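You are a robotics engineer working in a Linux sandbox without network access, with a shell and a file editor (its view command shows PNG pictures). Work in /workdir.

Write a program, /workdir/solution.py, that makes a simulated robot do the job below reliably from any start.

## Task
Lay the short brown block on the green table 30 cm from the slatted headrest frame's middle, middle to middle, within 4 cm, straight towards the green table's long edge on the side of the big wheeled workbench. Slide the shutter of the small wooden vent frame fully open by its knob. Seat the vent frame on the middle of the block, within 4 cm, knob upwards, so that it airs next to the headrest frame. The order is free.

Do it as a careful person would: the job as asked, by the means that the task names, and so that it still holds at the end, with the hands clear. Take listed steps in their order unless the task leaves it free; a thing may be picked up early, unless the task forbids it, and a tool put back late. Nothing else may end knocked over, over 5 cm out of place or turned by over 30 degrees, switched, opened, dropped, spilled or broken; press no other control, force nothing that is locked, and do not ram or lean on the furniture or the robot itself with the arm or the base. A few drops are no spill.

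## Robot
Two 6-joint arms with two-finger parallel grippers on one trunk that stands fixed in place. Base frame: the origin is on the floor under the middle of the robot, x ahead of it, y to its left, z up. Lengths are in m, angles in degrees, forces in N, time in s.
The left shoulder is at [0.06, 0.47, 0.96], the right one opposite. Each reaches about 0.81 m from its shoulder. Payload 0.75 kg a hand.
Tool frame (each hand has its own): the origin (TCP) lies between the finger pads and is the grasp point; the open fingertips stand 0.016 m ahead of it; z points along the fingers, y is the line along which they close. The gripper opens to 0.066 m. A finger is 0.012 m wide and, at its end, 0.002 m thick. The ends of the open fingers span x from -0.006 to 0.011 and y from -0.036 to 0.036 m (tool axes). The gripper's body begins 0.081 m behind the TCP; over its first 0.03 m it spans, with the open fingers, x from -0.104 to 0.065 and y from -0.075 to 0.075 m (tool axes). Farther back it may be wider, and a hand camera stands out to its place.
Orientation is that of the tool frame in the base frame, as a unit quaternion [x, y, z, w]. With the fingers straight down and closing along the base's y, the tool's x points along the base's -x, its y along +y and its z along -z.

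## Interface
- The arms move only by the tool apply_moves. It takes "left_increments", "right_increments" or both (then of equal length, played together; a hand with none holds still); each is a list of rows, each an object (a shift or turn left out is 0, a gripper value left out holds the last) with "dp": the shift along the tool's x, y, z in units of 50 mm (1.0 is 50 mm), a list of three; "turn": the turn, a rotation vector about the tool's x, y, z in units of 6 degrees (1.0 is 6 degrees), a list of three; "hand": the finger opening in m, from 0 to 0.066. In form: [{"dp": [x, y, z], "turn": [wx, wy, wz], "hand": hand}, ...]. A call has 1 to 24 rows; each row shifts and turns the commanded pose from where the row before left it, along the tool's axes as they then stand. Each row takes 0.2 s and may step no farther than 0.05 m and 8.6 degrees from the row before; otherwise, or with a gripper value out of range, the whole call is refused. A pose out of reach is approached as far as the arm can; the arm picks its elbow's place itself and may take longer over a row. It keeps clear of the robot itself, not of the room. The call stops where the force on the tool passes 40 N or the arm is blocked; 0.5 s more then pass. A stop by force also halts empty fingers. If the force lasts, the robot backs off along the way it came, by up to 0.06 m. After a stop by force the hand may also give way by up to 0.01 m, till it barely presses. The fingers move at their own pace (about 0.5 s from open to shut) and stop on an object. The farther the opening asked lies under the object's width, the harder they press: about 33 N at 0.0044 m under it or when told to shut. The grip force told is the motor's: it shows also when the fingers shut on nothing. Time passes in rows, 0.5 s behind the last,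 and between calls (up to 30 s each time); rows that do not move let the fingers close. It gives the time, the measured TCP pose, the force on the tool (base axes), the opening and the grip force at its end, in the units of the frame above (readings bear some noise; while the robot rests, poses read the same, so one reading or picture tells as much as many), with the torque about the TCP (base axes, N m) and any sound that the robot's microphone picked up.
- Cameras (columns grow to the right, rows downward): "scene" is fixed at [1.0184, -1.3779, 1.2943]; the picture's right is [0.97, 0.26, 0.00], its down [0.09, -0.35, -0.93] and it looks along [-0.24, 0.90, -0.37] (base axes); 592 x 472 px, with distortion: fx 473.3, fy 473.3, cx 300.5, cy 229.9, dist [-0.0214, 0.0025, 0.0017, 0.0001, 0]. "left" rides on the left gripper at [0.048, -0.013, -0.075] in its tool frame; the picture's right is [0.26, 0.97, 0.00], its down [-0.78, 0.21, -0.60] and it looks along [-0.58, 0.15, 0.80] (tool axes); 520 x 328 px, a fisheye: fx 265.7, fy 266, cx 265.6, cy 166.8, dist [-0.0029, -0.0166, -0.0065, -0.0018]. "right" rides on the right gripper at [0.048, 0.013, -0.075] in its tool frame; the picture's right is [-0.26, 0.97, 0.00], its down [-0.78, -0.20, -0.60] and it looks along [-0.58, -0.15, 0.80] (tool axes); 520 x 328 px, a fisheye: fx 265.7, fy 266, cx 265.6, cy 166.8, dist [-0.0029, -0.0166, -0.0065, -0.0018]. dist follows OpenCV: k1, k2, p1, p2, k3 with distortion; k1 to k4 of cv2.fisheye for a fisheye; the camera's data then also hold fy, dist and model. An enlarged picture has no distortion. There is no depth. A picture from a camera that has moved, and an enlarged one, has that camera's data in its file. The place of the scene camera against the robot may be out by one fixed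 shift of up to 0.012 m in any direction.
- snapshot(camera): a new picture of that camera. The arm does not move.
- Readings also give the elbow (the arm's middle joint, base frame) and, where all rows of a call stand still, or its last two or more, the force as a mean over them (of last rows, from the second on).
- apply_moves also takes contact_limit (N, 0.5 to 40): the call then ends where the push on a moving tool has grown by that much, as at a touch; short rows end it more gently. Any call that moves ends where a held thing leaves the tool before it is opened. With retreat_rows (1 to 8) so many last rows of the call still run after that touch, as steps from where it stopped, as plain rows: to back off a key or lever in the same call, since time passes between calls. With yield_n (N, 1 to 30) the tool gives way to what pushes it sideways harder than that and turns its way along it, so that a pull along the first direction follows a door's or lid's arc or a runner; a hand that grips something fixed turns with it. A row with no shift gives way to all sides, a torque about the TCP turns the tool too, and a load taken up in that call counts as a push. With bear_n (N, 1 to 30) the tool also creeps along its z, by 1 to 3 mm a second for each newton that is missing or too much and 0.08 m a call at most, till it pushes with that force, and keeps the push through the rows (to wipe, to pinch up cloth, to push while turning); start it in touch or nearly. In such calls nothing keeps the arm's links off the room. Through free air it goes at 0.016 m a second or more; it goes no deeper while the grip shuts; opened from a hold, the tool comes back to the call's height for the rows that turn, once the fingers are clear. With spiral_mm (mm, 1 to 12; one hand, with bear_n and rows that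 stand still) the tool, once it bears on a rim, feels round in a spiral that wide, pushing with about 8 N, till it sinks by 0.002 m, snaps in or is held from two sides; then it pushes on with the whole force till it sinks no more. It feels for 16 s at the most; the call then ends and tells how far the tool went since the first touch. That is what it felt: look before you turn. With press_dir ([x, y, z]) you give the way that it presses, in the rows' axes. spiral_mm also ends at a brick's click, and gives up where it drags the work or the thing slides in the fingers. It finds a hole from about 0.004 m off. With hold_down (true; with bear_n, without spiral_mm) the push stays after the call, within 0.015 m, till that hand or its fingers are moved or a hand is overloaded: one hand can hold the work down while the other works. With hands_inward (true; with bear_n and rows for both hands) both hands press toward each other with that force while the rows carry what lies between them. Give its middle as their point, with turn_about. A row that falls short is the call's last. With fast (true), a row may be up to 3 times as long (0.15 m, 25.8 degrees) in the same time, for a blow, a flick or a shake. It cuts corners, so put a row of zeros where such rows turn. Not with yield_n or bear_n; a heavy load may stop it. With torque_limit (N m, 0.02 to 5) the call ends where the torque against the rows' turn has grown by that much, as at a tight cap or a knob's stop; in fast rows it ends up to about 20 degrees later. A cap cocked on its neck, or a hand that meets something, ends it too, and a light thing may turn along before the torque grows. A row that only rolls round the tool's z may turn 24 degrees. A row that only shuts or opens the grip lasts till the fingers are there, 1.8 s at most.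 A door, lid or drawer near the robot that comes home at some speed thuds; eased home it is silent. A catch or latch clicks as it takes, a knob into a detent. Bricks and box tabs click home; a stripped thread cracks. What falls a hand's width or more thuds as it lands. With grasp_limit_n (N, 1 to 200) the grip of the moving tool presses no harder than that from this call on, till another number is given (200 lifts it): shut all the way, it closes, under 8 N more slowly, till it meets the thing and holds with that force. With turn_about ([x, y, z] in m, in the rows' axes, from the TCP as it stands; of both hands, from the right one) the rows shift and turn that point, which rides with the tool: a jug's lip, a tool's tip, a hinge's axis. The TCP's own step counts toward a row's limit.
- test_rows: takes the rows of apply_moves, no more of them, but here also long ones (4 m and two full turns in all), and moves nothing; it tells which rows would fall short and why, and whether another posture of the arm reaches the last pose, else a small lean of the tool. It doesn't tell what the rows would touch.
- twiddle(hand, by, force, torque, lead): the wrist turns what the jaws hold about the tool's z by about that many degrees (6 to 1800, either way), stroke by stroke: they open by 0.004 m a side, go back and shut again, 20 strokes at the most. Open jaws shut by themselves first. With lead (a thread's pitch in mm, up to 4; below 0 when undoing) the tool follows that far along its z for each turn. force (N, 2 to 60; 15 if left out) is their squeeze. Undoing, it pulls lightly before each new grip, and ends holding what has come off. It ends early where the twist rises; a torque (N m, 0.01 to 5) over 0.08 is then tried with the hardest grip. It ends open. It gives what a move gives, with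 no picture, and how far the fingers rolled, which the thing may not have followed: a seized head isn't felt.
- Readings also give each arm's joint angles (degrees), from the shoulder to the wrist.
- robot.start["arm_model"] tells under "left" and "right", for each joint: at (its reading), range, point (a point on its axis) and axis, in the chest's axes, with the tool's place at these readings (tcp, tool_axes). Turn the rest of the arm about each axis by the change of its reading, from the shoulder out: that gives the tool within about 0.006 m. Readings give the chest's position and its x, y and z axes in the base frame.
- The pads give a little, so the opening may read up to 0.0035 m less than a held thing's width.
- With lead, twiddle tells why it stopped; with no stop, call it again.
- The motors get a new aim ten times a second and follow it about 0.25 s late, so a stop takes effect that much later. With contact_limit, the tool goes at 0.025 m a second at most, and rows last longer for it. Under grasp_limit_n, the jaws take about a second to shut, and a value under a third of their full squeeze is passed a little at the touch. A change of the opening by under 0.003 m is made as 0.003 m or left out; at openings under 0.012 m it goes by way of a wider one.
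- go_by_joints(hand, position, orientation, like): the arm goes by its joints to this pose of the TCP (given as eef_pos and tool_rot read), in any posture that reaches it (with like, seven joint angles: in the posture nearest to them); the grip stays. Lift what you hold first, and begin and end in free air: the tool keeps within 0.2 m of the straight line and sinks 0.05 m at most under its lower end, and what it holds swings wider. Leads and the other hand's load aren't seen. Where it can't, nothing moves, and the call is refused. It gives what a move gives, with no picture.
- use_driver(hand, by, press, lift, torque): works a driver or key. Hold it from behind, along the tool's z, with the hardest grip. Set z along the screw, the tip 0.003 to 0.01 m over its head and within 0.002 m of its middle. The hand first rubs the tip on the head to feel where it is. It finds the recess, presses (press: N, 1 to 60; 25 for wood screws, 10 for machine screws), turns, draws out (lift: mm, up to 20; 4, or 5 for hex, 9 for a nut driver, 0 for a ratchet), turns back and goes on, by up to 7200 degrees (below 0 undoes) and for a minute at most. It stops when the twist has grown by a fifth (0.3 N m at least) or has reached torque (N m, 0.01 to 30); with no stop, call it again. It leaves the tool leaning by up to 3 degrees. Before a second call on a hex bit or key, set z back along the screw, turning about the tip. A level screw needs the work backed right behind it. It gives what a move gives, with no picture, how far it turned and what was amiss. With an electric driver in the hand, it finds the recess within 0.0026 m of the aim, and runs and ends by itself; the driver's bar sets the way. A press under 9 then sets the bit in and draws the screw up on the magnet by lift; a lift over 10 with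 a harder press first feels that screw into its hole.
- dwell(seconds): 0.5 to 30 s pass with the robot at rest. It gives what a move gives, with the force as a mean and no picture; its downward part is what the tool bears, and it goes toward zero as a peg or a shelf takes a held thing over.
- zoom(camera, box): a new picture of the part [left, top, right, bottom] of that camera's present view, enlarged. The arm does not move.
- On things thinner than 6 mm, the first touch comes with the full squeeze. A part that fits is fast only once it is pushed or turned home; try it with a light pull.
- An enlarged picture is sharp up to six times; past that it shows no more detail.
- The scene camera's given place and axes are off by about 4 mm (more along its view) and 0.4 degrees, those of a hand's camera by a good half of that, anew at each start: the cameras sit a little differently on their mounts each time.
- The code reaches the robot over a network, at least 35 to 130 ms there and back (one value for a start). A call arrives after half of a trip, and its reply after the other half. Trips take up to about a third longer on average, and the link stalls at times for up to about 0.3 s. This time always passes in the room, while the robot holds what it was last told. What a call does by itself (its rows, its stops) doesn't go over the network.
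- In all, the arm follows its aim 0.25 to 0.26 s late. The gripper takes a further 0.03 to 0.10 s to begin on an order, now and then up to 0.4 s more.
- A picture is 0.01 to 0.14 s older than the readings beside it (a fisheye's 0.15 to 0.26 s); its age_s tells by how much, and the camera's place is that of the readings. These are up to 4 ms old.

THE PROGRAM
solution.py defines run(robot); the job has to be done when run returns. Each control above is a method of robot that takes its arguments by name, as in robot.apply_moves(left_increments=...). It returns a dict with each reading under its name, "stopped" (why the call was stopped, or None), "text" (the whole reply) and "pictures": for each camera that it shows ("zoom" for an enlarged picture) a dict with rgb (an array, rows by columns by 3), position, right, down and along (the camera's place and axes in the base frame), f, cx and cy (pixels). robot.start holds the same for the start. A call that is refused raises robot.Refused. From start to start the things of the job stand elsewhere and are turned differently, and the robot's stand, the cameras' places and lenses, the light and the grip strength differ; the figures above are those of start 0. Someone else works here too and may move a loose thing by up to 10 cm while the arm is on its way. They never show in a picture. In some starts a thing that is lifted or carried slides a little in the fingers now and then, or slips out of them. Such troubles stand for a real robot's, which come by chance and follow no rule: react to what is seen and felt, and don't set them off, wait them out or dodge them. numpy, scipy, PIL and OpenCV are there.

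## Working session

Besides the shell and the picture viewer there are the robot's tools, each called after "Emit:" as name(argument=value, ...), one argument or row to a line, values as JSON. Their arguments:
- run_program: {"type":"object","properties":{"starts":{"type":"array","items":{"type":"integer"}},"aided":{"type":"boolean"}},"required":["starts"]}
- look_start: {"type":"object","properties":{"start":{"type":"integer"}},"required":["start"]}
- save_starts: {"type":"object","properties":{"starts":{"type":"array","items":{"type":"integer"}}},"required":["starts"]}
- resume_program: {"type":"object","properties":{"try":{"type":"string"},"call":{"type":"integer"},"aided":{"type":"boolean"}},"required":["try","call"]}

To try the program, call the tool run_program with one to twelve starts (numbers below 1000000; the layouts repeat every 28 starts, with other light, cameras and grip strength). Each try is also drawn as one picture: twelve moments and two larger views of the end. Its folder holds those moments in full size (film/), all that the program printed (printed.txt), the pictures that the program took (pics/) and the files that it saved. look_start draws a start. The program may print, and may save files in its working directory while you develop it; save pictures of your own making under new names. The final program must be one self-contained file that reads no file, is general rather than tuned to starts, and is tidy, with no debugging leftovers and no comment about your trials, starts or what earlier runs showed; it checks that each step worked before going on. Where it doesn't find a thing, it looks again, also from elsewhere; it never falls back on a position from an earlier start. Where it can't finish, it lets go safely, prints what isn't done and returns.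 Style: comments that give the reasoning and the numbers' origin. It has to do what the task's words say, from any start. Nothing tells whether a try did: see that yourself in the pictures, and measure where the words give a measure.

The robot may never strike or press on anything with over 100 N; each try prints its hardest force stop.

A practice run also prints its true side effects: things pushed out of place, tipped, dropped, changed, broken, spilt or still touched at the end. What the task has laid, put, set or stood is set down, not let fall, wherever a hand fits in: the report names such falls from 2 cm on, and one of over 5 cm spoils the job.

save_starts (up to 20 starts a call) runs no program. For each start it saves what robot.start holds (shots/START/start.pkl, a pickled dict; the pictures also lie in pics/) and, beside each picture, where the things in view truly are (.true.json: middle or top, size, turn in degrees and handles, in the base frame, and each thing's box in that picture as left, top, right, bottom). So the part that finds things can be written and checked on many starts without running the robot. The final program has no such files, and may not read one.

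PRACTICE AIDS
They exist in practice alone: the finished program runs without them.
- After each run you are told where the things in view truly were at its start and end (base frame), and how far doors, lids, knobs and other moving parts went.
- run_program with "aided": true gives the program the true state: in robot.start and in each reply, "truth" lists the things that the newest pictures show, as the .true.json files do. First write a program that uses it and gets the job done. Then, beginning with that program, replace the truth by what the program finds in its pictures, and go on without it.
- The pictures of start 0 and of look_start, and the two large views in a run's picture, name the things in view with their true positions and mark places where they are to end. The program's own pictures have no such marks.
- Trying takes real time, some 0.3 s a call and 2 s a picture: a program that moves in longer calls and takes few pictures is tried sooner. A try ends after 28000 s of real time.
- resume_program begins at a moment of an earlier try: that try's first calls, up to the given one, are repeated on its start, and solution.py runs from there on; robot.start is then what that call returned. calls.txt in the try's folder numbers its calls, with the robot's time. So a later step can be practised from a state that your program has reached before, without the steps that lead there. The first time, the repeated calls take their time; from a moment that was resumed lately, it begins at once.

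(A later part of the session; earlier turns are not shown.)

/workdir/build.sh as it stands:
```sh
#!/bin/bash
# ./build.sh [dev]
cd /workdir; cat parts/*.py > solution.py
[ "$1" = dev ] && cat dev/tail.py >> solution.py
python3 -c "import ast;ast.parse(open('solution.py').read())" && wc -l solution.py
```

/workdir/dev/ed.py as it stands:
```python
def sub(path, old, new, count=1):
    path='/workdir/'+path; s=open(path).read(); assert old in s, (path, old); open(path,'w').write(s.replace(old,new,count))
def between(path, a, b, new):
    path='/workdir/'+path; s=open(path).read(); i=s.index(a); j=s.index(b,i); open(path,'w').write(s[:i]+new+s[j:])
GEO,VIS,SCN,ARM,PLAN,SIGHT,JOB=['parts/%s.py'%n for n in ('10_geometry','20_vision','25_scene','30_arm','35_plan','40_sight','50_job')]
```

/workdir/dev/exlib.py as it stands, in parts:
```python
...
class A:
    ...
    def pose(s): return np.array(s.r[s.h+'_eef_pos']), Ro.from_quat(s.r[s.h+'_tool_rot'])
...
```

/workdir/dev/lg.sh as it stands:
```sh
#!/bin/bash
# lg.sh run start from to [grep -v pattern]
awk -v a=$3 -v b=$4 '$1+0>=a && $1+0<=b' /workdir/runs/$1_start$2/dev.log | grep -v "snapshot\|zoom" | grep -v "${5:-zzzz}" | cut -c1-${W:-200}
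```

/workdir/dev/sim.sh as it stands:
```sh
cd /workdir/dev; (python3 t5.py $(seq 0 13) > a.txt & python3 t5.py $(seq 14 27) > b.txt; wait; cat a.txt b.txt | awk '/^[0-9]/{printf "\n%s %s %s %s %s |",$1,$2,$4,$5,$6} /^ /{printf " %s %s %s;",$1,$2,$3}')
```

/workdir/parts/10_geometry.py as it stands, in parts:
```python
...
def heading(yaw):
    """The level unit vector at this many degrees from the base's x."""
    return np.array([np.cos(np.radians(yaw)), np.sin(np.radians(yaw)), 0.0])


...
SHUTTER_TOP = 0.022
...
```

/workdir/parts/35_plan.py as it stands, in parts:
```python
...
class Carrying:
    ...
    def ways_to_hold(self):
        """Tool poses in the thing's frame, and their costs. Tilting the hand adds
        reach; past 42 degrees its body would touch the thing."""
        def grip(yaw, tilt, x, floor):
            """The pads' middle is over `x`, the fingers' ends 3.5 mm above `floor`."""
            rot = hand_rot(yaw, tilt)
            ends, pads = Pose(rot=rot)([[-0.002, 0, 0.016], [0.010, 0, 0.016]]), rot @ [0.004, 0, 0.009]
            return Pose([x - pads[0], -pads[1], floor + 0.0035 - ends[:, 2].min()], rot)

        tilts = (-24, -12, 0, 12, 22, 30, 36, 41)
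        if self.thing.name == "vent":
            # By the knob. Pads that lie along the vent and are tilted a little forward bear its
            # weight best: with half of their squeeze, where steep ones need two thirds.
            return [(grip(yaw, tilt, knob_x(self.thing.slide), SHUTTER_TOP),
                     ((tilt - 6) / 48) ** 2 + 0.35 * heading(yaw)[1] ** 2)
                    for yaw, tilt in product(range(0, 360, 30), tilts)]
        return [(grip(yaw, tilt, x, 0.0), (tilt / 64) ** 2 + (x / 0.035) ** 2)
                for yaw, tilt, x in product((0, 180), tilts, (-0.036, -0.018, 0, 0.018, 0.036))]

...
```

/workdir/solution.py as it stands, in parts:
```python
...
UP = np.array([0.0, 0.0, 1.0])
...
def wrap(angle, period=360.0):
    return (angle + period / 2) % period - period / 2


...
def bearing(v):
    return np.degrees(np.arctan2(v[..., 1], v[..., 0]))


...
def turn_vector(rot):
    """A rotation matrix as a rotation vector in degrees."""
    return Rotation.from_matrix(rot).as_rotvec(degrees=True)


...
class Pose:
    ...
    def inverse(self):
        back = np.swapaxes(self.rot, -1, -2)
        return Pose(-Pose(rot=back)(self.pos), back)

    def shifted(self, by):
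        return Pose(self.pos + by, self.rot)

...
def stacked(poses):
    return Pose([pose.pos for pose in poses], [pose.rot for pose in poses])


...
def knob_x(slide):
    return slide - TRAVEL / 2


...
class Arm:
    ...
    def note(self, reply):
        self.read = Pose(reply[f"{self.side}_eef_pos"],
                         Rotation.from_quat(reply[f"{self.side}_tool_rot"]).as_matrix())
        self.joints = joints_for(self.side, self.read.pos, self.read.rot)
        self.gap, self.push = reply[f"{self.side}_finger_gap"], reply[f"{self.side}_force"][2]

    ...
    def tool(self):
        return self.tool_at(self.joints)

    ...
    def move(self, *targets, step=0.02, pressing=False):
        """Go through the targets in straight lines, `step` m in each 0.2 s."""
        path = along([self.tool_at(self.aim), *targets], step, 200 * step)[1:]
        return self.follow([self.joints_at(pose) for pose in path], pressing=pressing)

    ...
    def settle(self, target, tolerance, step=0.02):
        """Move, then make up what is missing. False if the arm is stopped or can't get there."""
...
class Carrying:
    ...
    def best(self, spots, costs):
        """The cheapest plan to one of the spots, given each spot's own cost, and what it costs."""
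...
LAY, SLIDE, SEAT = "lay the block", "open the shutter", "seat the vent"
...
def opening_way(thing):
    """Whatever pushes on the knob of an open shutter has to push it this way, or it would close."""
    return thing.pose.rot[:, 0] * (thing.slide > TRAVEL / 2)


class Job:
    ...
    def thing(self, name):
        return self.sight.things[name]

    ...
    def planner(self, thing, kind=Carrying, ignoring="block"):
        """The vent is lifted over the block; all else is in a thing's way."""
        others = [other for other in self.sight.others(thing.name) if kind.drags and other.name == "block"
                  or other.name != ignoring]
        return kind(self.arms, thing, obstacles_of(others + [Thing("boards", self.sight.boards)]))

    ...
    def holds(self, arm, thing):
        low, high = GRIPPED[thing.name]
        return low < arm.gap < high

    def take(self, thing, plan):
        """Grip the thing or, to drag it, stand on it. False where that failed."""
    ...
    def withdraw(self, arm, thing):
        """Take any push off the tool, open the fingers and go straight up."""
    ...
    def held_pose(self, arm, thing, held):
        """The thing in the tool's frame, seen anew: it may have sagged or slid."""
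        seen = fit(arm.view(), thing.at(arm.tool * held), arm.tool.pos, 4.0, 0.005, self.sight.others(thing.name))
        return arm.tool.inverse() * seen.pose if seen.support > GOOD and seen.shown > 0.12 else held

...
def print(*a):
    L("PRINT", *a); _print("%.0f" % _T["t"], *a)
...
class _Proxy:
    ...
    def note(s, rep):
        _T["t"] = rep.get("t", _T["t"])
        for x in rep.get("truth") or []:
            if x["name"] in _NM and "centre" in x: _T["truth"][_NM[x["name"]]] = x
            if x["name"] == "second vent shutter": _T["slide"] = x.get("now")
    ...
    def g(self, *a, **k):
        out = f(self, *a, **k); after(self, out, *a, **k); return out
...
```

Emit:
run_program(
  starts=[19,75,103,2,15,21],
  aided=true,
)

```text
start 19: the program ran to its end; ended at 179 s after 138 calls; force stops 0; side effects: none; picture: runs/022_start19/film.png
truly, at the start (base frame, m): seasoned sample middle [0.395, -0.491, 0.712], turned 139.0 degrees; green steel table top [0.495, -0.742, 0.7], turned 135.0 degrees; second vent shutter middle [0.42, -0.137, 0.719], slid to 0.0 (shut 0.0, open 0.115); sliding vent middle [0.367, -0.162, 0.714], turned -155.0 degrees
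truly, at the end (base frame, m): seasoned sample middle [0.241, -0.521, 0.712], turned 139.0 degrees; green steel table top [0.495, -0.742, 0.7], turned 135.0 degrees; second vent shutter middle [0.214, -0.476, 0.744], slid to 0.115 (shut 0.0, open 0.115); sliding vent middle [0.246, -0.522, 0.739], turned 125.0 degrees
truly, parts that move: second vent shutter slides from 0 (shut) to 115 (open) mm: 0 at the start, 0 to 115 on the way, 115 at the end
goal [ 0.2317 -0.542   0.7   ] table -45.3 boards -42.0
33 Carrying the block with the right hand.
38 Trouble: the block is not where it was seen.
46 Carrying the block with the right hand.
79 Opening the shutter with the right hand.
113 Carrying the vent with the right hand.
hand_fit vent True
178 The job is done.
calls 138 cpu 25

start 75: the program ran to its end; ended at 202 s after 149 calls; force stops 0; side effects: none; picture: runs/022_start75/film.png
truly, at the start (base frame, m): seasoned sample middle [0.395, -0.491, 0.712], turned 139.0 degrees; green steel table top [0.495, -0.742, 0.7], turned 135.0 degrees; second vent shutter middle [0.42, -0.137, 0.719], slid to 0.0 (shut 0.0, open 0.115); sliding vent middle [0.367, -0.162, 0.714], turned -155.0 degrees; cabin headrest middle [0.038, -0.727, 0.722], turned 135.0 degrees
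truly, at the end (base frame, m): seasoned sample middle [0.255, -0.51, 0.712], turned 154.0 degrees; green steel table top [0.495, -0.742, 0.7], turned 135.0 degrees; second vent shutter middle [0.208, -0.484, 0.744], slid to 0.115 (shut 0.0, open 0.115); sliding vent middle [0.259, -0.509, 0.739], turned 154.0 degrees
truly, parts that move: second vent shutter slides from 0 (shut) to 115 (open) mm: 0 at the start, 0 to 115 on the way, 115 at the end
hand_fit headrest True
goal [ 0.2479 -0.5005  0.7   ] table -44.5 boards -44.5
54 Carrying the block with the right hand.
hand_fit headrest True
104 Opening the shutter with the right hand.
hand_fit headrest True
155 Carrying the vent with the right hand.
201 The job is done.
calls 149 cpu 32

start 103: the program ran to its end; ended at 189 s after 145 calls; force stops 0; side effects: none; picture: runs/022_start103/film.png
truly, at the start (base frame, m): seasoned sample middle [0.395, -0.491, 0.712], turned 139.0 degrees; green steel table top [0.495, -0.742, 0.7], turned 135.0 degrees; second vent shutter middle [0.42, -0.137, 0.719], slid to 0.0 (shut 0.0, open 0.115); sliding vent middle [0.367, -0.162, 0.714], turned -155.0 degrees
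truly, at the end (base frame, m): seasoned sample middle [0.245, -0.518, 0.712], turned 50.0 degrees; green steel table top [0.495, -0.742, 0.7], turned 135.0 degrees; second vent shutter middle [0.213, -0.561, 0.744], slid to 0.115 (shut 0.0, open 0.115); sliding vent middle [0.248, -0.517, 0.739], turned -128.0 degrees
truly, parts that move: second vent shutter slides from 0 (shut) to 115 (open) mm: 0 at the start, 0 to 115 on the way, 115 at the end
goal [ 0.2413 -0.5208  0.7   ] table -45.4 boards -44.0
35 Carrying the block with the right hand.
40 Trouble: the block is not where it was seen.
47 Carrying the block with the right hand.
54 Trouble: the block is not where it was seen.
62 Carrying the block with the right hand.
108 Opening the shutter with the right hand.
144 Carrying the vent with the right hand.
188 The job is done.
calls 145 cpu 17

start 2: the program ran to its end; ended at 194 s after 153 calls; force stops 0; side effects: none; picture: runs/022_start2/film.png
truly, at the start (base frame, m): seasoned sample middle [0.622, 0.141, 0.712], turned -104.0 degrees; green steel table top [0.775, 0.424, 0.7], turned -90.0 degrees; second vent shutter middle [0.316, 0.008, 0.719], slid to 0.0 (shut 0.0, open 0.115); sliding vent middle [0.316, -0.05, 0.714], turned -90.0 degrees
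truly, at the end (base frame, m): seasoned sample middle [0.556, 0.041, 0.712], turned -78.0 degrees; green steel table top [0.775, 0.424, 0.7], turned -90.0 degrees; second vent shutter middle [0.538, -0.004, 0.744], slid to 0.115 (shut 0.0, open 0.115); sliding vent middle [0.556, 0.051, 0.739], turned -108.0 degrees
truly, parts that move: second vent shutter slides from 0 (shut) to 115 (open) mm: 0 at the start, 0 to 115 on the way, 115 at the end
goal [0.5572 0.0376 0.7   ] table 90.2 boards 89.5
28 Dragging the block with the left hand.
58 Carrying the block with the left hand.
94 Opening the shutter with the right hand.
104 Trouble: the vent is not where it was seen.
114 Opening the shutter with the right hand.
149 Carrying the vent with the right hand.
193 The job is done.
calls 153 cpu 20

start 15: the program ran to its end; ended at 186 s after 152 calls; force stops 0; side effects: none; picture: runs/022_start15/film.png
truly, at the start (base frame, m): seasoned sample middle [0.568, 0.134, 0.712], turned 133.0 degrees; green steel table top [0.625, 0.374, 0.7], turned -90.0 degrees; second vent shutter middle [0.262, -0.062, 0.719], slid to 0.0 (shut 0.0, open 0.115); sliding vent middle [0.308, -0.097, 0.714], turned -37.0 degrees
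truly, at the end (base frame, m): seasoned sample middle [0.582, -0.076, 0.712], turned 58.0 degrees; green steel table top [0.625, 0.374, 0.7], turned -90.0 degrees; second vent shutter middle [0.553, -0.126, 0.744], slid to 0.115 (shut 0.0, open 0.115); sliding vent middle [0.583, -0.078, 0.739], turned -122.0 degrees
truly, parts that move: second vent shutter slides from 0 (shut) to 115 (open) mm: 0 at the start, 0 to 115 on the way, 115 at the end
goal [ 0.5817 -0.0831  0.7   ] table 90.3 boards 92.0
29 Carrying the block with the left hand.
70 Carrying the block with the right hand.
108 Opening the shutter with the right hand.
140 Carrying the vent with the right hand.
184 The job is done.
calls 152 cpu 20

start 21: the program ran to its end; ended at 168 s after 133 calls; force stops 0; side effects: none; picture: runs/022_start21/film.png
truly, at the start (base frame, m): seasoned sample middle [0.61, -0.066, 0.712], turned 128.0 degrees; second vent shutter middle [0.508, 0.223, 0.719], slid to 0.0 (shut 0.0, open 0.115); sliding vent middle [0.45, 0.223, 0.714], turned -180.0 degrees; cabin headrest middle [0.514, -0.277, 0.722], turned -180.0 degrees
truly, at the end (base frame, m): seasoned sample middle [0.517, 0.02, 0.712], turned 147.0 degrees; green steel table top [0.924, -0.225, 0.7], turned -180.0 degrees; second vent shutter middle [0.475, 0.051, 0.744], slid to 0.115 (shut 0.0, open 0.115); sliding vent middle [0.522, 0.019, 0.739], turned 146.0 degrees
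truly, parts that move: second vent shutter slides from 0 (shut) to 115 (open) mm: 0 at the start, 0 to 115 on the way, 115 at the end
goal [0.5008 0.0213 0.7   ] table -0.0 boards 0.5
24 Dragging the block with the right hand.
55 Carrying the block with the left hand.
93 Opening the shutter with the left hand.
126 Carrying the vent with the left hand.
167 The job is done.
calls 133 cpu 17
```

```bash
cd /workdir && ls runs/022_start19 runs/022_start19/film; W=190 dev/lg.sh 022 19 125 180 "settle\|meet" | tail -50; grep -o "grip [0-9.]*" runs/022_start19/dev.log | sort | uniq -c | sort -rn | head -5
```

```text
runs/022_start19:
calls.txt
dev.log
film
film.png
fits.pkl
pics
printed.txt
solution.py

runs/022_start19/film:
00_0s.png
01_8s.png
02_13s.png
03_33s.png
04_52s.png
05_69s.png
06_82s.png
07_100s.png
08_120s.png
09_141s.png
10_159s.png
11_179s.png
 125.4    #93 r 3 rows [0.303, -0.1997, 0.7697] F [-1.7, -1.4, 3.7] gap 0.05 grip 0.1  
 127.1    #94 r 6 rows [0.3038, -0.1976, 0.7413] F [0.0, -0.3, 5.1] gap 0.05 grip 0.0  
 128.5    #95 r 3 rows [0.3041, -0.1972, 0.7412] F [-2.6, -2.9, 4.1] gap 0.021 grip 22.2  
 129.7    #96 r 3 rows [0.293, -0.2051, 0.7494] F [9.1, 10.1, -13.0] gap 0.021 grip 22.5  
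 129.7 held  [-30.2 -49.6  35.1] -> vent [ 0.3276 -0.1995  0.7077] yaw -152.3 tilt 0.6 slide 0.1146 sup 0.99 shown 0.99 TRUE [0.342, -0.182, 0.722] yaw -152.0 tilt 0 0.115
 130.8    #98 r 2 rows [0.296, -0.2022, 0.7552] F [-1.3, -0.6, -11.1] gap 0.021 grip 21.4  
 130.8   near block [ 0.2335 -0.5364  0.7027] yaw 139.4 tilt 0.2 slide 0.0000 sup 1.00 shown 0.82
 134.1    #100 r 13 rows [0.3035, -0.2336, 0.7582] F [9.5, 11.3, -11.2] gap 0.021 grip 22.6  
 134.1 held  [-30.2 -49.6  35.1] -> vent [ 0.3428 -0.254   0.7169] yaw -179.8 tilt 0.2 slide 0.1146 sup 0.99 shown 0.99 TRUE [0.357, -0.236, 0.731] yaw -180.0 tilt 0 0.115
 134.1   near block [ 0.2341 -0.5355  0.7029] yaw 139.2 tilt 0.2 slide 0.0000 sup 1.00 shown 0.76
 137.5    #103 r 13 rows [0.3115, -0.2737, 0.7577] F [11.1, 8.1, -11.6] gap 0.021 grip 22.0  
 137.5 held  [-30.2 -49.5  35.2] -> vent [ 0.3426 -0.3197  0.7161] yaw 152.1 tilt 0.3 slide 0.1146 sup 0.99 shown 0.99 TRUE [0.356, -0.302, 0.73] yaw 152.0 tilt 0 0.115
 137.5   near block [ 0.2285 -0.5427  0.7009] yaw 139.1 tilt 0.2 slide 0.0000 sup 1.00 shown 0.45
 141.0    #106 r 13 rows [0.3304, -0.3201, 0.7578] F [11.7, 6.9, -11.8] gap 0.021 grip 22.2  
 141.0 held  [-30.2 -49.5  35. ] -> vent [ 0.3429 -0.385   0.716 ] yaw 124.3 tilt 0.4 slide 0.1146 sup 0.99 shown 0.99 TRUE [0.356, -0.367, 0.73] yaw 125.0 tilt 0 0.115
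 141.0   near block [ 0.2281 -0.5426  0.7008] yaw 140.2 tilt 0.0 slide 0.0000 sup 1.00 shown 0.19
 144.0    #109 r 10 rows [0.2861, -0.3823, 0.7822] F [12.9, 5.6, -10.9] gap 0.021 grip 22.2  
 144.0 held  [-30.2 -49.8  35.2] -> vent [ 0.2989 -0.4488  0.7406] yaw 124.1 tilt 0.7 slide 0.1146 sup 0.99 shown 0.99 TRUE [0.312, -0.43, 0.755] yaw 124.0 tilt 0 0.115
 144.0   near block [ 0.2292 -0.5412  0.7   ] yaw 139.4 tilt 0.0 slide 0.0000 sup 0.00 shown 0.00
 146.7    #112 r 9 rows [0.2406, -0.4431, 0.7834] F [10.5, 3.6, -11.4] gap 0.021 grip 21.8  
 146.7 held  [-30.2 -49.3  35.6] -> vent [ 0.2544 -0.5104  0.7417] yaw 124.4 tilt 0.7 slide 0.1146 sup 0.99 shown 0.99 TRUE [0.267, -0.491, 0.756] yaw 125.0 tilt 1 0.115
 146.7   near block [ 0.2295 -0.5423  0.7003] yaw 140.0 tilt 0.0 slide 0.0000 sup 1.00 shown 0.27
 148.6    #115 r 5 rows [0.2181, -0.4758, 0.7816] F [11.4, 1.2, -12.0] gap 0.021 grip 22.2  
 148.6 held  [-28.8 -49.3  38.9] -> vent [ 0.2296 -0.5445  0.7368] yaw 124.2 tilt 3.2 slide 0.1146 sup 0.99 shown 0.99 TRUE [0.243, -0.524, 0.752] yaw 124.0 tilt 4 0.115
 149.9    #117 r 3 rows [0.2185, -0.4763, 0.7835] F [11.5, -1.7, -11.3] gap 0.021 grip 22.1  
 149.9   near block [ 0.2291 -0.5431  0.7006] yaw 140.3 tilt 0.0 slide 0.0000 sup 1.00 shown 0.37
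 151.2    #119 r 3 rows [0.2201, -0.4801, 0.7755] F [-8.0, 1.3, 5.8] gap 0.021 grip 22.2  
 152.1    #120 r 2 rows [0.2207, -0.4788, 0.7715] F [3.3, -2.3, 6.5] gap 0.021 grip 22.1  
 153.1    #121 r 2 rows [0.2195, -0.4776, 0.7685] F [3.6, -1.0, 7.0] gap 0.021 grip 22.0  
 154.0    #122 r 2 rows [0.2195, -0.4773, 0.7669] F [3.1, -5.2, 19.8] gap 0.021 grip 21.5  
 154.0 bear_down depth 9 z - start -7.3 push 19.8
 155.0    #123 r 2 rows [0.2195, -0.4746, 0.7669] F [10.8, -4.9, -1.0] gap 0.021 grip 21.7  
 157.2    #124 r 3 rows [0.2195, -0.475, 0.7669] F [-1.4, -2.2, 1.9] gap 0.05 grip 0.1  
 158.8    #125 r 5 rows [0.2184, -0.4752, 0.7996] F [-2.0, 0.8, -13.9] gap 0.05 grip 0.0  
 160.3    #126 r 5 rows [0.2307, -0.4714, 0.8649] F [1.2, -1.7, -11.1] gap 0.05 grip 0.2  
 163.3    #127 r 12 rows [0.3545, -0.4712, 1.1766] F [2.1, 2.2, -9.3] gap 0.0661 grip 0.0  
 163.3   near headrest [ 0.0187 -0.7528  0.7014] yaw 134.9 tilt 0.1 slide 0.0000 sup 0.91 shown 0.28
 163.3 scene_fit headrest headrest [ 0.0187 -0.7528  0.7014] yaw 134.9 tilt 0.1 slide 0.0000 sup 0.91 shown 0.28 TRUE [0.038, -0.727, 0.722] yaw 135.0 tilt 0 
 163.3   near vent [ 0.2344 -0.541   0.7259] yaw 125.9 tilt 0.0 slide 0.1159 sup 0.81 shown 0.20
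 163.3 scene_fit vent None TRUE [0.246, -0.522, 0.739] yaw 125.0 tilt 0 0.115
 175.6    #135 r 13 rows [0.2596, -0.5257, 0.9944] F [1.8, 0.4, 4.0] gap 0.0661 grip 0.1  
 175.6   near vent [ 0.2308 -0.5419  0.7258] yaw 124.6 tilt 0.2 slide 0.1146 sup 0.99 shown 0.65
 175.6 hand_fit vent vent [ 0.2308 -0.5419  0.725 ] yaw 124.6 tilt 0.0 slide 0.1146 sup 0.99 shown 0.65 TRUE [0.246, -0.522, 0.739] yaw 125.0 tilt 0 0.115
 178.5    #137 r 11 rows [0.3547, -0.4705, 1.1748] F [3.3, 0.4, -4.5] gap 0.0661 grip 0.0  
 178.5   near block [ 0.2285 -0.5413  0.7002] yaw 140.1 tilt 0.0 slide 0.0000 sup 1.00 shown 0.25
 178.5 PRINT The job is done.
     25 grip 0.0
     16 grip 0.1
      6 grip 22.2
      5 grip 22.1
      5 grip 22.0
```

```bash
cd /workdir && for d in runs/02[0-2]_*; do echo $d $(grep -o "gap 0.0[25][0-9]* grip [1-9][0-9.]*" $d/dev.log | awk '{print $4}' | sort -n | tail -1); done
cat > dev/exp_margin.py <<'E'
# dev only: how little squeeze holds the open vent by its knob, for several ways of holding it
_step = Job.step
_WAYS = [(0, 90), (22, 90), (-12, 90), (0, 60), (22, 60), (0, 30), (12, 0), (36, 90), (-24, 90)]
def _exp(self):
    if self.undone != [SEAT] and SLIDE in self.undone: return _step(self)
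    if not _WAYS: return False
    tilt, off = _WAYS.pop(0); vent = self.thing("vent")
    c = self.planner(vent)
    tl = np.degrees(np.arcsin(-c.grips.rot[:, 2, 0])); yw = np.abs(wrap(bearing(-c.grips.rot[:, :, 0]), 180))
    c.grip_costs = np.where((np.abs(tl - tilt) < 1) & (np.abs(yw - off) < 1), c.grip_costs, np.inf)
    cost, plan = c.best(stacked([vent.pose]), np.zeros(1))
    if plan is None: print("no plan", tilt, off); return True
    arm = plan.arm
    if self.take(vent, plan):
        held = arm.tool.inverse() * vent.pose; g = held; base = arm.tool; knob = [knob_x(vent.slide), 0, 0.035]
        arm.settle(base.shifted(0.022 * UP + 0.004 * opening_way(vent)), 0.004, 0.012)
        out = []
        for force in (200, 20, 17, 14, 11, 8, 5):
            rep = arm.robot.apply_moves(**{arm.side + "_increments": [{"hand": 0.0}] + [{"dp": [0, 0, 0]}] * 6, "grasp_limit_n": force})
            arm.note(rep)
            if not self.holds(arm, vent): out.append("%d: OUT" % force); break
            held = self.held_pose(arm, vent, held)
            sag = np.linalg.norm(turn_vector(held.rot @ g.rot.T))
            out.append("%.0fN: %.1f/%.1fmm" % (rep[arm.side + "_finger_force"], sag, 1e3 * np.linalg.norm(held(knob) - g(knob))))
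            if sag > 6: break
        print("tilt", tilt, arm.side, "yaw %.0f" % bearing(-(vent.pose.inverse() * base).rot[:, 0]), ", ".join(out))
        arm.move(base, step=0.006)
        arm.note(arm.robot.apply_moves(**{arm.side + "_increments": [{"dp": [0, 0, 0]}], "grasp_limit_n": 200}))
    self.withdraw(arm, vent)
    return True
Job.step = _exp
E
./build.sh dev && cat dev/exp_margin.py >> solution.py
```

```text
runs/020_start4 33.7
runs/020_start47 33.4
runs/021_start4 33.7
runs/021_start47 33.7
runs/022_start103 33.5
runs/022_start15 33.5
runs/022_start19 22.6
runs/022_start2 26.7
runs/022_start21 33.6
runs/022_start75 33.5
1552 solution.py
```

Emit:
run_program(
  starts=[47,8],
  aided=true,
)

```text
start 47: the program ran to its end; ended at 507 s after 403 calls; force stops 0; side effects: none; picture: runs/023_start47/film.png
truly, at the start (base frame, m): seasoned sample middle [0.395, -0.491, 0.712], turned 139.0 degrees; green steel table top [0.494, -0.742, 0.7], turned 135.0 degrees; second vent shutter middle [0.42, -0.137, 0.719], slid to 0.0 (shut 0.0, open 0.115); sliding vent middle [0.367, -0.162, 0.714], turned -155.0 degrees
truly, at the end (base frame, m): seasoned sample middle [0.254, -0.517, 0.712], turned 155.0 degrees; green steel table top [0.494, -0.742, 0.7], turned 135.0 degrees; second vent shutter middle [0.306, -0.19, 0.719], slid to 0.115 (shut 0.0, open 0.115); sliding vent middle [0.358, -0.165, 0.714], turned -154.0 degrees
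truly, parts that move: second vent shutter slides from 0 (shut) to 115 (open) mm: 0 at the start, 0 to 115 on the way, 115 at the end
goal [ 0.25   -0.5122  0.7   ] table -45.6 boards -45.0
34 Carrying the block with the right hand.
68 Opening the shutter with the right hand.
138 tilt 0 right yaw -90 33N: 0.6/1.1mm, 20N: 0.6/1.1mm, 17N: 0.6/1.2mm, 13N: 0.6/1.2mm, 14N: 0.5/1.1mm, 8N: 0.9/1.2mm, 8N: 0.9/1.1mm
186 tilt 22 right yaw -90 33N: 0.7/2.0mm, 21N: 0.7/2.2mm, 17N: 0.7/2.1mm, 14N: 0.7/2.1mm, 13N: 0.7/2.1mm, 8N: 0.7/2.1mm, 8N: 0.7/2.1mm
230 tilt -12 right yaw 90 33N: 0.5/2.9mm, 20N: 0.6/2.9mm, 17N: 0.7/3.1mm, 14N: 0.8/3.1mm, 13N: 0.9/3.1mm, 8N: 1.6/3.0mm, 8N: 1.7/3.1mm
275 tilt 0 right yaw -120 34N: 0.5/1.3mm, 21N: 0.5/1.2mm, 17N: 0.5/1.2mm, 13N: 0.5/1.1mm, 14N: 0.3/1.2mm, 8N: 8.8/1.7mm
321 tilt 22 right yaw -60 33N: 0.7/0.9mm, 21N: 0.8/0.3mm, 17N: 0.7/0.2mm, 13N: 1.2/1.6mm, 13N: 1.2/1.7mm, 8N: 1.2/1.7mm, 7N: 9.0/0.5mm
368 tilt 0 right yaw 150 32N: 0.6/1.6mm, 20N: 1.0/1.8mm, 17N: 1.0/1.8mm, 14N: 1.0/1.8mm, 14N: 1.0/1.8mm, 7N: 1.0/1.8mm, 7N: 1.0/1.8mm
401 tilt 12 right yaw -180 33N: 0.0/0.0mm, 20N: 0.0/0.0mm, 17N: 7.1/0.4mm
446 tilt 36 right yaw -90 33N: 0.7/0.8mm, 21N: 0.8/0.9mm, 18N: 0.7/0.8mm, 14N: 0.7/0.8mm, 14N: 0.7/0.9mm, 8N: 1.1/0.8mm, 8N: 1.1/0.8mm
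493 tilt -24 right yaw 90 33N: 0.6/0.4mm, 21N: 0.7/0.5mm, 17N: 0.7/0.5mm, 14N: 0.6/0.5mm, 13N: 0.6/0.5mm, 8N: 0.6/0.4mm, 8N: 0.7/0.4mm
506 Trouble: no way of going on is within reach.
506 Not done: seat the vent.
calls 403 cpu 29

start 8: the program ran to its end; ended at 525 s after 410 calls; force stops 0; side effects: none; picture: runs/023_start8/film.png
truly, at the start (base frame, m): seasoned sample middle [0.52, -0.236, 0.712], turned -30.0 degrees; green steel table top [0.874, -0.225, 0.7], turned 180.0 degrees; second vent shutter middle [0.448, -0.053, 0.719], slid to 0.0 (shut 0.0, open 0.115); sliding vent middle [0.426, 0.001, 0.714], turned 112.0 degrees; cabin headrest middle [0.465, -0.6, 0.722], turned 180.0 degrees
truly, at the end (base frame, m): seasoned sample middle [0.471, -0.293, 0.712], turned -46.0 degrees; second vent shutter middle [0.418, 0.076, 0.719], slid to 0.115 (shut 0.0, open 0.115); sliding vent middle [0.44, 0.023, 0.714], turned 113.0 degrees
truly, parts that move: second vent shutter slides from 0 (shut) to 115 (open) mm: 0 at the start, 0 to 115 on the way, 115 at the end
goal [ 0.4662 -0.2848  0.7   ] table -0.0 boards 1.0
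28 Carrying the block with the right hand.
36 Trouble: the block is not where it was seen.
44 Carrying the block with the right hand.
78 Opening the shutter with the right hand.
146 tilt 0 left yaw -90 28N: 0.6/2.2mm, 18N: 0.7/2.1mm, 18N: 0.7/2.1mm, 14N: 0.7/2.1mm, 12N: 0.5/2.2mm, 9N: 0.4/2.2mm, 6N: 1.0/2.2mm
191 tilt 22 left yaw -90 28N: 0.8/3.4mm, 17N: 0.8/3.4mm, 17N: 0.8/3.4mm, 14N: 0.7/3.3mm, 12N: 0.7/3.2mm, 8N: 0.9/3.2mm, 6N: 1.4/3.1mm
240 tilt -12 left yaw 90 28N: 0.5/0.3mm, 18N: 0.4/0.3mm, 17N: 0.3/0.3mm, 14N: 0.2/0.3mm, 12N: 0.1/0.2mm, 9N: 0.6/0.3mm, 6N: 1.3/0.4mm
291 tilt 0 left yaw 120 28N: 0.5/0.8mm, 17N: 0.4/0.9mm, 18N: 0.4/0.9mm, 14N: 0.3/0.9mm, 12N: 0.7/0.9mm, 9N: 9.0/1.2mm
337 tilt 22 left yaw -120 28N: 0.8/0.4mm, 17N: 0.8/0.4mm, 17N: 0.7/0.4mm, 14N: 0.7/0.5mm, 11N: 0.5/0.5mm, 10N: 10.3/1.3mm
374 tilt 0 left yaw 150 28N: 1.4/3.9mm, 18N: 1.3/4.0mm, 17N: 1.5/3.8mm, 14N: 6.6/4.1mm
412 tilt 12 left yaw 180 28N: 0.4/1.5mm, 17N: 5.1/1.2mm, 17N: 5.2/1.3mm, 14N: 6.6/1.3mm
457 tilt 36 left yaw -90 28N: 0.6/0.7mm, 17N: 0.6/0.7mm, 18N: 0.6/0.7mm, 14N: 0.6/0.7mm, 11N: 0.5/0.7mm, 8N: 0.4/0.6mm, 6N: 0.7/0.7mm
507 tilt -24 left yaw 90 28N: 0.5/0.3mm, 18N: 0.5/0.3mm, 18N: 0.5/0.3mm, 15N: 0.5/0.3mm, 12N: 0.3/0.4mm, 9N: 0.3/0.2mm, 6N: 0.8/0.3mm
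524 Trouble: no way of going on is within reach.
524 Not done: seat the vent.
calls 410 cpu 30
```

```bash
cd /workdir && grep -h -A1 "PRINT Opening" runs/01[3-9]_*/dev.log runs/02*/dev.log | grep PLAN | sed -E 's/.*\] yaw (\S+) .*/\1/' | sort -n | uniq -c | tr '\n' ' '; echo
python3 - <<'E'
import sys; sys.path.insert(0,'dev')
from ed import *
sub(PLAN,'''            # By the knob. Pads that lie along the vent and are tilted a little forward bear its
            # weight best: with half of their squeeze, where steep ones need two thirds.
            return [(grip(yaw, tilt, knob_x(self.thing.slide), SHUTTER_TOP),
                     ((tilt - 6) / 48) ** 2 + 0.35 * heading(yaw)[1] ** 2)''','''            # By the knob, which is off its middle. Fingers that close along the vent keep it level
            # with a squeeze of 7 N; closing across it they do so by friction alone and need 20 N.
            return [(grip(yaw, tilt, knob_x(self.thing.slide), SHUTTER_TOP),
                     (tilt / 56) ** 2 + 0.8 * heading(yaw)[0] ** 2)''')
E
./build.sh dev; OMP_NUM_THREADS=1 timeout 560 bash dev/sim.sh 2>&1 | cut -c1-170 | tail -60; tail -30 dev/a.txt | cut -c1-150
```

```text
      1 -150       2 -30       2 -0       2 0       6 30       3 150      60 180 
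1552 solution.py

0 4.6s -15 []  | carry block r; open vent l; carry vent l; carry vent r;
1 4.3s 0 []  | DRAG block r; carry block r; open vent l; carry vent r;
2 2.8s -15 []  | DRAG block l; carry block l; open vent r; carry vent r;
3 3.6s 0 []  | DRAG block r; carry block r; open vent l; carry vent r;
4 1.2s 0 []  | carry block r; open vent l; carry vent l;
5 1.3s 15 []  | carry block r; open vent l; carry vent r;
6 1.3s 0 []  | carry block r; open vent l; carry vent r;
7 0.9s 0 []  | carry block r; open vent l; carry vent l;
8 1.5s 0 []  | carry block r; open vent r; carry vent r;
9 1.3s 0 []  | carry block r; open vent l; carry vent r;
10 2.9s -0 []  | DRAG block r; carry block r; open vent l; carry vent r;
11 1.6s -0 []  | carry block r; open vent l; carry vent l;
12 2.6s 0 []  | carry block r; open vent l; carry vent l; carry vent r;
13 1.7s 0 []  | carry block r; open vent l; carry vent r;
14 4.6s 0 []  | DRAG block r; carry block r; open vent l; carry vent l; carry vent r;
15 4.9s 0 []  | carry block l; carry block r; open vent r; carry vent r;
16 5.1s 0 []  | DRAG block r; carry block r; open vent l; carry vent r;
17 2.0s -0 []  | carry block r; open vent l; carry vent l;
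18 4.4s -15 []  | DRAG block r; carry block r; open vent l; carry vent l;
19 1.1s -15 []  | carry block r; open vent r; carry vent r;
20 3.9s 0 []  | DRAG block l; carry block r; open vent l; carry vent l;
21 2.5s 0 []  | DRAG block r; carry block l; open vent l; carry vent l;
22 3.6s 0 []  | DRAG block r; carry block r; open vent l; carry vent r;
23 1.3s -0 []  | carry block r; open vent l; carry vent l; carry vent r;
24 1.0s 0 []  | carry block r; open vent l; carry vent r;
25 1.1s -0 []  | carry block r; open vent l; carry vent r;
26 1.1s 0 []  | carry block r; open vent l; carry vent r;
27 1.1s 0 []  | carry block r; open vent r; carry vent r;
7 0.9s rel 0 [] 
     carry block r tilt 36 x 2 yaw 180 via 0 dyaw 30 d 0.08 q2 [55. 65.]
     open vent l tilt 0 x -57 yaw 90 via 0 dyaw 0 d 0.13 q2 [48. 34.]
     carry vent l tilt 30 x 57 yaw 90 via 0 dyaw 34 d 0.21 q2 [32. 58.]
8 1.5s rel 0 [] 
     carry block r tilt 12 x 2 yaw 0 via 0 dyaw -15 d 0.08 q2 [49. 40.]
     open vent r tilt 30 x -57 yaw -90 via 0 dyaw 0 d 0.13 q2 [47. 61.]
     carry vent r tilt 22 x 58 yaw -60 via 0 dyaw 23 d 0.30 q2 [58. 28.]
9 1.3s rel 0 [] 
     carry block r tilt 30 x -1 yaw -0 via 0 dyaw -15 d 0.13 q2 [60. 48.]
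     open vent l tilt 12 x -57 yaw 90 via 0 dyaw 0 d 0.13 q2 [54. 38.]
     carry vent r tilt 22 x 58 yaw -90 via 0 dyaw -2 d 0.26 q2 [54. 36.]
10 2.9s rel -0 [] 
     DRAG block r tilt 34 x -0 yaw -90 via 0 dyaw 0 d 0.15 q2 [61. 47.]
     carry block r tilt 12 x 2 yaw 0 via 0 dyaw -75 d 0.04 q2 [59. 58.]
     open vent l tilt 22 x -58 yaw 90 via 0 dyaw 0 d 0.13 q2 [55. 40.]
     carry vent r tilt 30 x 58 yaw -120 via 0 dyaw 42 d 0.20 q2 [60. 45.]
11 1.6s rel -0 [] 
     carry block r tilt 30 x -1 yaw -0 via 0 dyaw 15 d 0.08 q2 [61. 49.]
     open vent l tilt 0 x -58 yaw 90 via 0 dyaw 0 d 0.13 q2 [48. 34.]
     carry vent l tilt 36 x 57 yaw 90 via 0 dyaw 13 d 0.28 q2 [34. 63.]
12 2.6s rel 0 [] 
     carry block r tilt 36 x 2 yaw 180 via 0 dyaw 15 d 0.12 q2 [64. 54.]
     open vent l tilt 0 x -57 yaw 90 via 0 dyaw 0 d 0.13 q2 [47. 31.]
     carry vent l tilt 12 x 57 yaw 90 via 0 dyaw 30 d 0.15 q2 [31. 47.]
     carry vent r tilt 12 x 58 yaw -90 via 0 dyaw 0 d 0.18 q2 [50. 49.]
13 1.7s rel 0 [] 
     carry block r tilt 22 x 0 yaw 0 via 0 dyaw 30 d 0.10 q2 [58. 47.]
     open vent l tilt 12 x -57 yaw 90 via 0 dyaw 0 d 0.13 q2 [55. 36.]
     carry vent r tilt 30 x 57 yaw -90 via 0 dyaw -50 d 0.29 q2 [59. 38.]
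```

Emit:
run_program(
  starts=[19,2,8,0,11,27,25,12],
  aided=true,
)

```text
start 19: the program ran to its end; ended at 177 s after 142 calls; force stops 0; side effects: none; picture: runs/024_start19/film.png
truly, at the start (base frame, m): seasoned sample middle [0.395, -0.491, 0.712], turned 139.0 degrees; green steel table top [0.495, -0.742, 0.7], turned 135.0 degrees; second vent shutter middle [0.42, -0.137, 0.719], slid to 0.0 (shut 0.0, open 0.115); sliding vent middle [0.367, -0.162, 0.714], turned -155.0 degrees
truly, at the end (base frame, m): seasoned sample middle [0.242, -0.525, 0.712], turned 154.0 degrees; green steel table top [0.495, -0.742, 0.7], turned 135.0 degrees; second vent shutter middle [0.293, -0.558, 0.744], slid to 0.115 (shut 0.0, open 0.115); sliding vent middle [0.249, -0.521, 0.739], turned -40.0 degrees
truly, parts that move: second vent shutter slides from 0 (shut) to 115 (open) mm: 0 at the start, 0 to 115 on the way, 115 at the end
goal [ 0.2304 -0.5443  0.7   ] table -45.3 boards -42.5
33 Carrying the block with the right hand.
38 Trouble: the block is not where it was seen.
45 Carrying the block with the right hand.
77 Opening the shutter with the right hand.
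85 Trouble: the vent is not where it was seen.
95 Opening the shutter with the right hand.
131 Carrying the vent with the right hand.
176 The job is done.
calls 142 cpu 18

start 2: the program ran to its end; ended at 190 s after 152 calls; force stops 0; side effects: none; picture: runs/024_start2/film.png
truly, at the start (base frame, m): seasoned sample middle [0.622, 0.141, 0.712], turned -104.0 degrees; green steel table top [0.775, 0.424, 0.7], turned -90.0 degrees; second vent shutter middle [0.316, 0.008, 0.719], slid to 0.0 (shut 0.0, open 0.115); sliding vent middle [0.316, -0.05, 0.714], turned -90.0 degrees
truly, at the end (base frame, m): seasoned sample middle [0.551, 0.041, 0.712], turned -67.0 degrees; green steel table top [0.775, 0.424, 0.7], turned -90.0 degrees; second vent shutter middle [0.575, -0.009, 0.744], slid to 0.115 (shut 0.0, open 0.115); sliding vent middle [0.553, 0.043, 0.739], turned -67.0 degrees
truly, parts that move: second vent shutter slides from 0 (shut) to 115 (open) mm: 0 at the start, 0 to 115 on the way, 115 at the end
goal [0.5571 0.0376 0.7   ] table 90.2 boards 89.5
28 Dragging the block with the left hand.
37 Trouble: the block is not where it was seen.
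45 Dragging the block with the left hand.
75 Carrying the block with the left hand.
113 Opening the shutter with the right hand.
147 Carrying the vent with the right hand.
190 The job is done.
calls 152 cpu 18

start 8: the program ran to its end; ended at 186 s after 146 calls; force stops 0; side effects: none; picture: runs/024_start8/film.png
truly, at the start (base frame, m): seasoned sample middle [0.52, -0.236, 0.712], turned -30.0 degrees; green steel table top [0.874, -0.225, 0.7], turned 180.0 degrees; second vent shutter middle [0.448, -0.053, 0.719], slid to 0.0 (shut 0.0, open 0.115); sliding vent middle [0.426, 0.001, 0.714], turned 112.0 degrees; cabin headrest middle [0.465, -0.6, 0.722], turned 180.0 degrees
truly, at the end (base frame, m): seasoned sample middle [0.465, -0.294, 0.712], turned -45.0 degrees; second vent shutter middle [0.432, -0.247, 0.744], slid to 0.1148 (shut 0.0, open 0.115); sliding vent middle [0.472, -0.286, 0.739], turned 135.0 degrees
truly, parts that move: second vent shutter slides from 0 (shut) to 115 (open) mm: 0 at the start, 0 to 115 on the way, 114.8 at the end
goal [ 0.4662 -0.2849  0.7   ] table -0.0 boards 1.0
26 Carrying the block with the right hand.
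60 Opening the shutter with the right hand.
97 Opening the shutter with the left hand.
130 Carrying the vent with the right hand.
182 The job is done.
calls 146 cpu 17

start 0: the program ran to its end; ended at 186 s after 153 calls; force stops 0; side effects: none; picture: runs/024_start0/film.png
truly, at the start (base frame, m): seasoned sample middle [0.603, -0.086, 0.712], turned -101.0 degrees; green steel table top [0.874, -0.225, 0.7], turned 180.0 degrees; second vent shutter middle [0.443, 0.12, 0.719], slid to 0.0 (shut 0.0, open 0.115); sliding vent middle [0.387, 0.137, 0.714], turned 164.0 degrees; cabin headrest middle [0.393, -0.456, 0.722], turned 180.0 degrees
truly, at the end (base frame, m): seasoned sample middle [0.394, -0.154, 0.712], turned -56.0 degrees; green steel table top [0.874, -0.225, 0.7], turned 180.0 degrees; second vent shutter middle [0.362, -0.105, 0.744], slid to 0.115 (shut 0.0, open 0.115); sliding vent middle [0.395, -0.152, 0.739], turned 125.0 degrees
truly, parts that move: second vent shutter slides from 0 (shut) to 115 (open) mm: 0 at the start, 0 to 115 on the way, 115 at the end
goal [ 0.4094 -0.1489  0.7   ] table 0.2 boards 2.5
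25 Carrying the block with the right hand.
68 Opening the shutter with the left hand.
103 Carrying the vent with the left hand.
144 Carrying the vent with the right hand.
186 The job is done.
calls 153 cpu 18

start 11: the program ran to its end; ended at 170 s after 144 calls; force stops 0; side effects: none; picture: runs/024_start11/film.png
truly, at the start (base frame, m): seasoned sample middle [0.551, -0.108, 0.712], turned -10.0 degrees; green steel table top [0.874, -0.225, 0.7], turned 180.0 degrees; second vent shutter middle [0.465, 0.162, 0.719], slid to 0.0 (shut 0.0, open 0.115); sliding vent middle [0.407, 0.17, 0.714], turned 172.0 degrees; cabin headrest middle [0.469, -0.405, 0.722], turned 180.0 degrees
truly, at the end (base frame, m): seasoned sample middle [0.473, -0.109, 0.712], turned 5.0 degrees; green steel table top [0.874, -0.225, 0.7], turned 180.0 degrees; second vent shutter middle [0.416, -0.112, 0.744], slid to 0.115 (shut 0.0, open 0.115); sliding vent middle [0.473, -0.107, 0.739], turned -175.0 degrees
truly, parts that move: second vent shutter slides from 0 (shut) to 115 (open) mm: 0 at the start, 0 to 115 on the way, 115 at the end
goal [ 0.4743 -0.1177  0.7   ] table -0.3 boards 0.0
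23 Carrying the block with the right hand.
57 Opening the shutter with the left hand.
91 Carrying the vent with the left hand.
130 Carrying the vent with the right hand.
170 The job is done.
calls 144 cpu 17

start 27: the program ran to its end; ended at 152 s after 120 calls; force stops 0; side effects: none; picture: runs/024_start27/film.png
truly, at the start (base frame, m): seasoned sample middle [0.614, -0.253, 0.712], turned 86.0 degrees; green steel table top [0.874, -0.225, 0.7], turned -180.0 degrees; second vent shutter middle [0.42, -0.087, 0.719], slid to 0.0 (shut 0.0, open 0.115); sliding vent middle [0.379, -0.046, 0.714], turned 135.0 degrees; cabin headrest middle [0.492, -0.593, 0.722], turned -180.0 degrees
truly, at the end (base frame, m): seasoned sample middle [0.489, -0.295, 0.712], turned 86.0 degrees; green steel table top [0.874, -0.225, 0.7], turned -180.0 degrees; second vent shutter middle [0.494, -0.236, 0.744], slid to 0.115 (shut 0.0, open 0.115); sliding vent middle [0.49, -0.293, 0.739], turned 86.0 degrees
truly, parts that move: second vent shutter slides from 0 (shut) to 115 (open) mm: 0 at the start, 0 to 115 on the way, 115 at the end
goal [ 0.4701 -0.3018  0.7   ] table 0.2 boards 1.5
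30 Carrying the block with the right hand.
70 Opening the shutter with the right hand.
107 Carrying the vent with the right hand.
151 The job is done.
calls 120 cpu 14

start 25: the program ran to its end; ended at 232 s after 183 calls; force stops 0; side effects: none; picture: runs/024_start25/film.png
truly, at the start (base frame, m): seasoned sample middle [0.549, -0.266, 0.712], turned -24.0 degrees; green steel table top [0.874, -0.225, 0.7], turned 180.0 degrees; second vent shutter middle [0.477, 0.017, 0.719], slid to 0.0 (shut 0.0, open 0.115); sliding vent middle [0.43, -0.016, 0.714], turned -145.0 degrees; cabin headrest middle [0.443, -0.555, 0.722], turned 180.0 degrees
truly, at the end (base frame, m): seasoned sample middle [0.443, -0.251, 0.712], turned -9.0 degrees; green steel table top [0.874, -0.225, 0.7], turned 180.0 degrees; second vent shutter middle [0.392, -0.26, 0.744], slid to 0.115 (shut 0.0, open 0.115); sliding vent middle [0.449, -0.254, 0.739], turned -174.0 degrees
truly, parts that move: second vent shutter slides from 0 (shut) to 115 (open) mm: 0 at the start, 0 to 115 on the way, 115 at the end
goal [ 0.4277 -0.2595  0.7   ] table 0.2 boards 0.0
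27 Carrying the block with the right hand.
60 Opening the shutter with the left hand.
96 Carrying the vent with the right hand.
120 Trouble: the vent slipped out of the fingers.
131 Opening the shutter with the right hand.
165 Carrying the vent with the right hand.
177 Trouble: the vent is not where it was seen.
189 Carrying the vent with the right hand.
232 The job is done.
calls 183 cpu 21

start 12: the program ran to its end; ended at 195 s after 159 calls; force stops 0; side effects: none; picture: runs/024_start12/film.png
truly, at the start (base frame, m): seasoned sample middle [0.624, -0.155, 0.712], turned 172.0 degrees; green steel table top [0.874, -0.225, 0.7], turned 180.0 degrees; second vent shutter middle [0.431, 0.139, 0.719], slid to 0.0 (shut 0.0, open 0.115); sliding vent middle [0.378, 0.162, 0.714], turned 157.0 degrees; cabin headrest middle [0.526, -0.394, 0.722], turned 180.0 degrees
truly, at the end (base frame, m): seasoned sample middle [0.527, -0.096, 0.712], turned 173.0 degrees; green steel table top [0.874, -0.225, 0.7], turned 180.0 degrees; second vent shutter middle [0.479, -0.088, 0.744], slid to 0.115 (shut 0.0, open 0.115); sliding vent middle [0.536, -0.095, 0.739], turned 173.0 degrees
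truly, parts that move: second vent shutter slides from 0 (shut) to 115 (open) mm: 0 at the start, 0 to 115 on the way, 115 at the end
goal [ 0.5297 -0.1079  0.7   ] table -0.1 boards 2.0
23 Carrying the block with the right hand.
60 Opening the shutter with the left hand.
67 Trouble: the vent is not where it was seen.
76 Opening the shutter with the left hand.
112 Carrying the vent with the left hand.
154 Carrying the vent with the right hand.
194 The job is done.
calls 159 cpu 22
```

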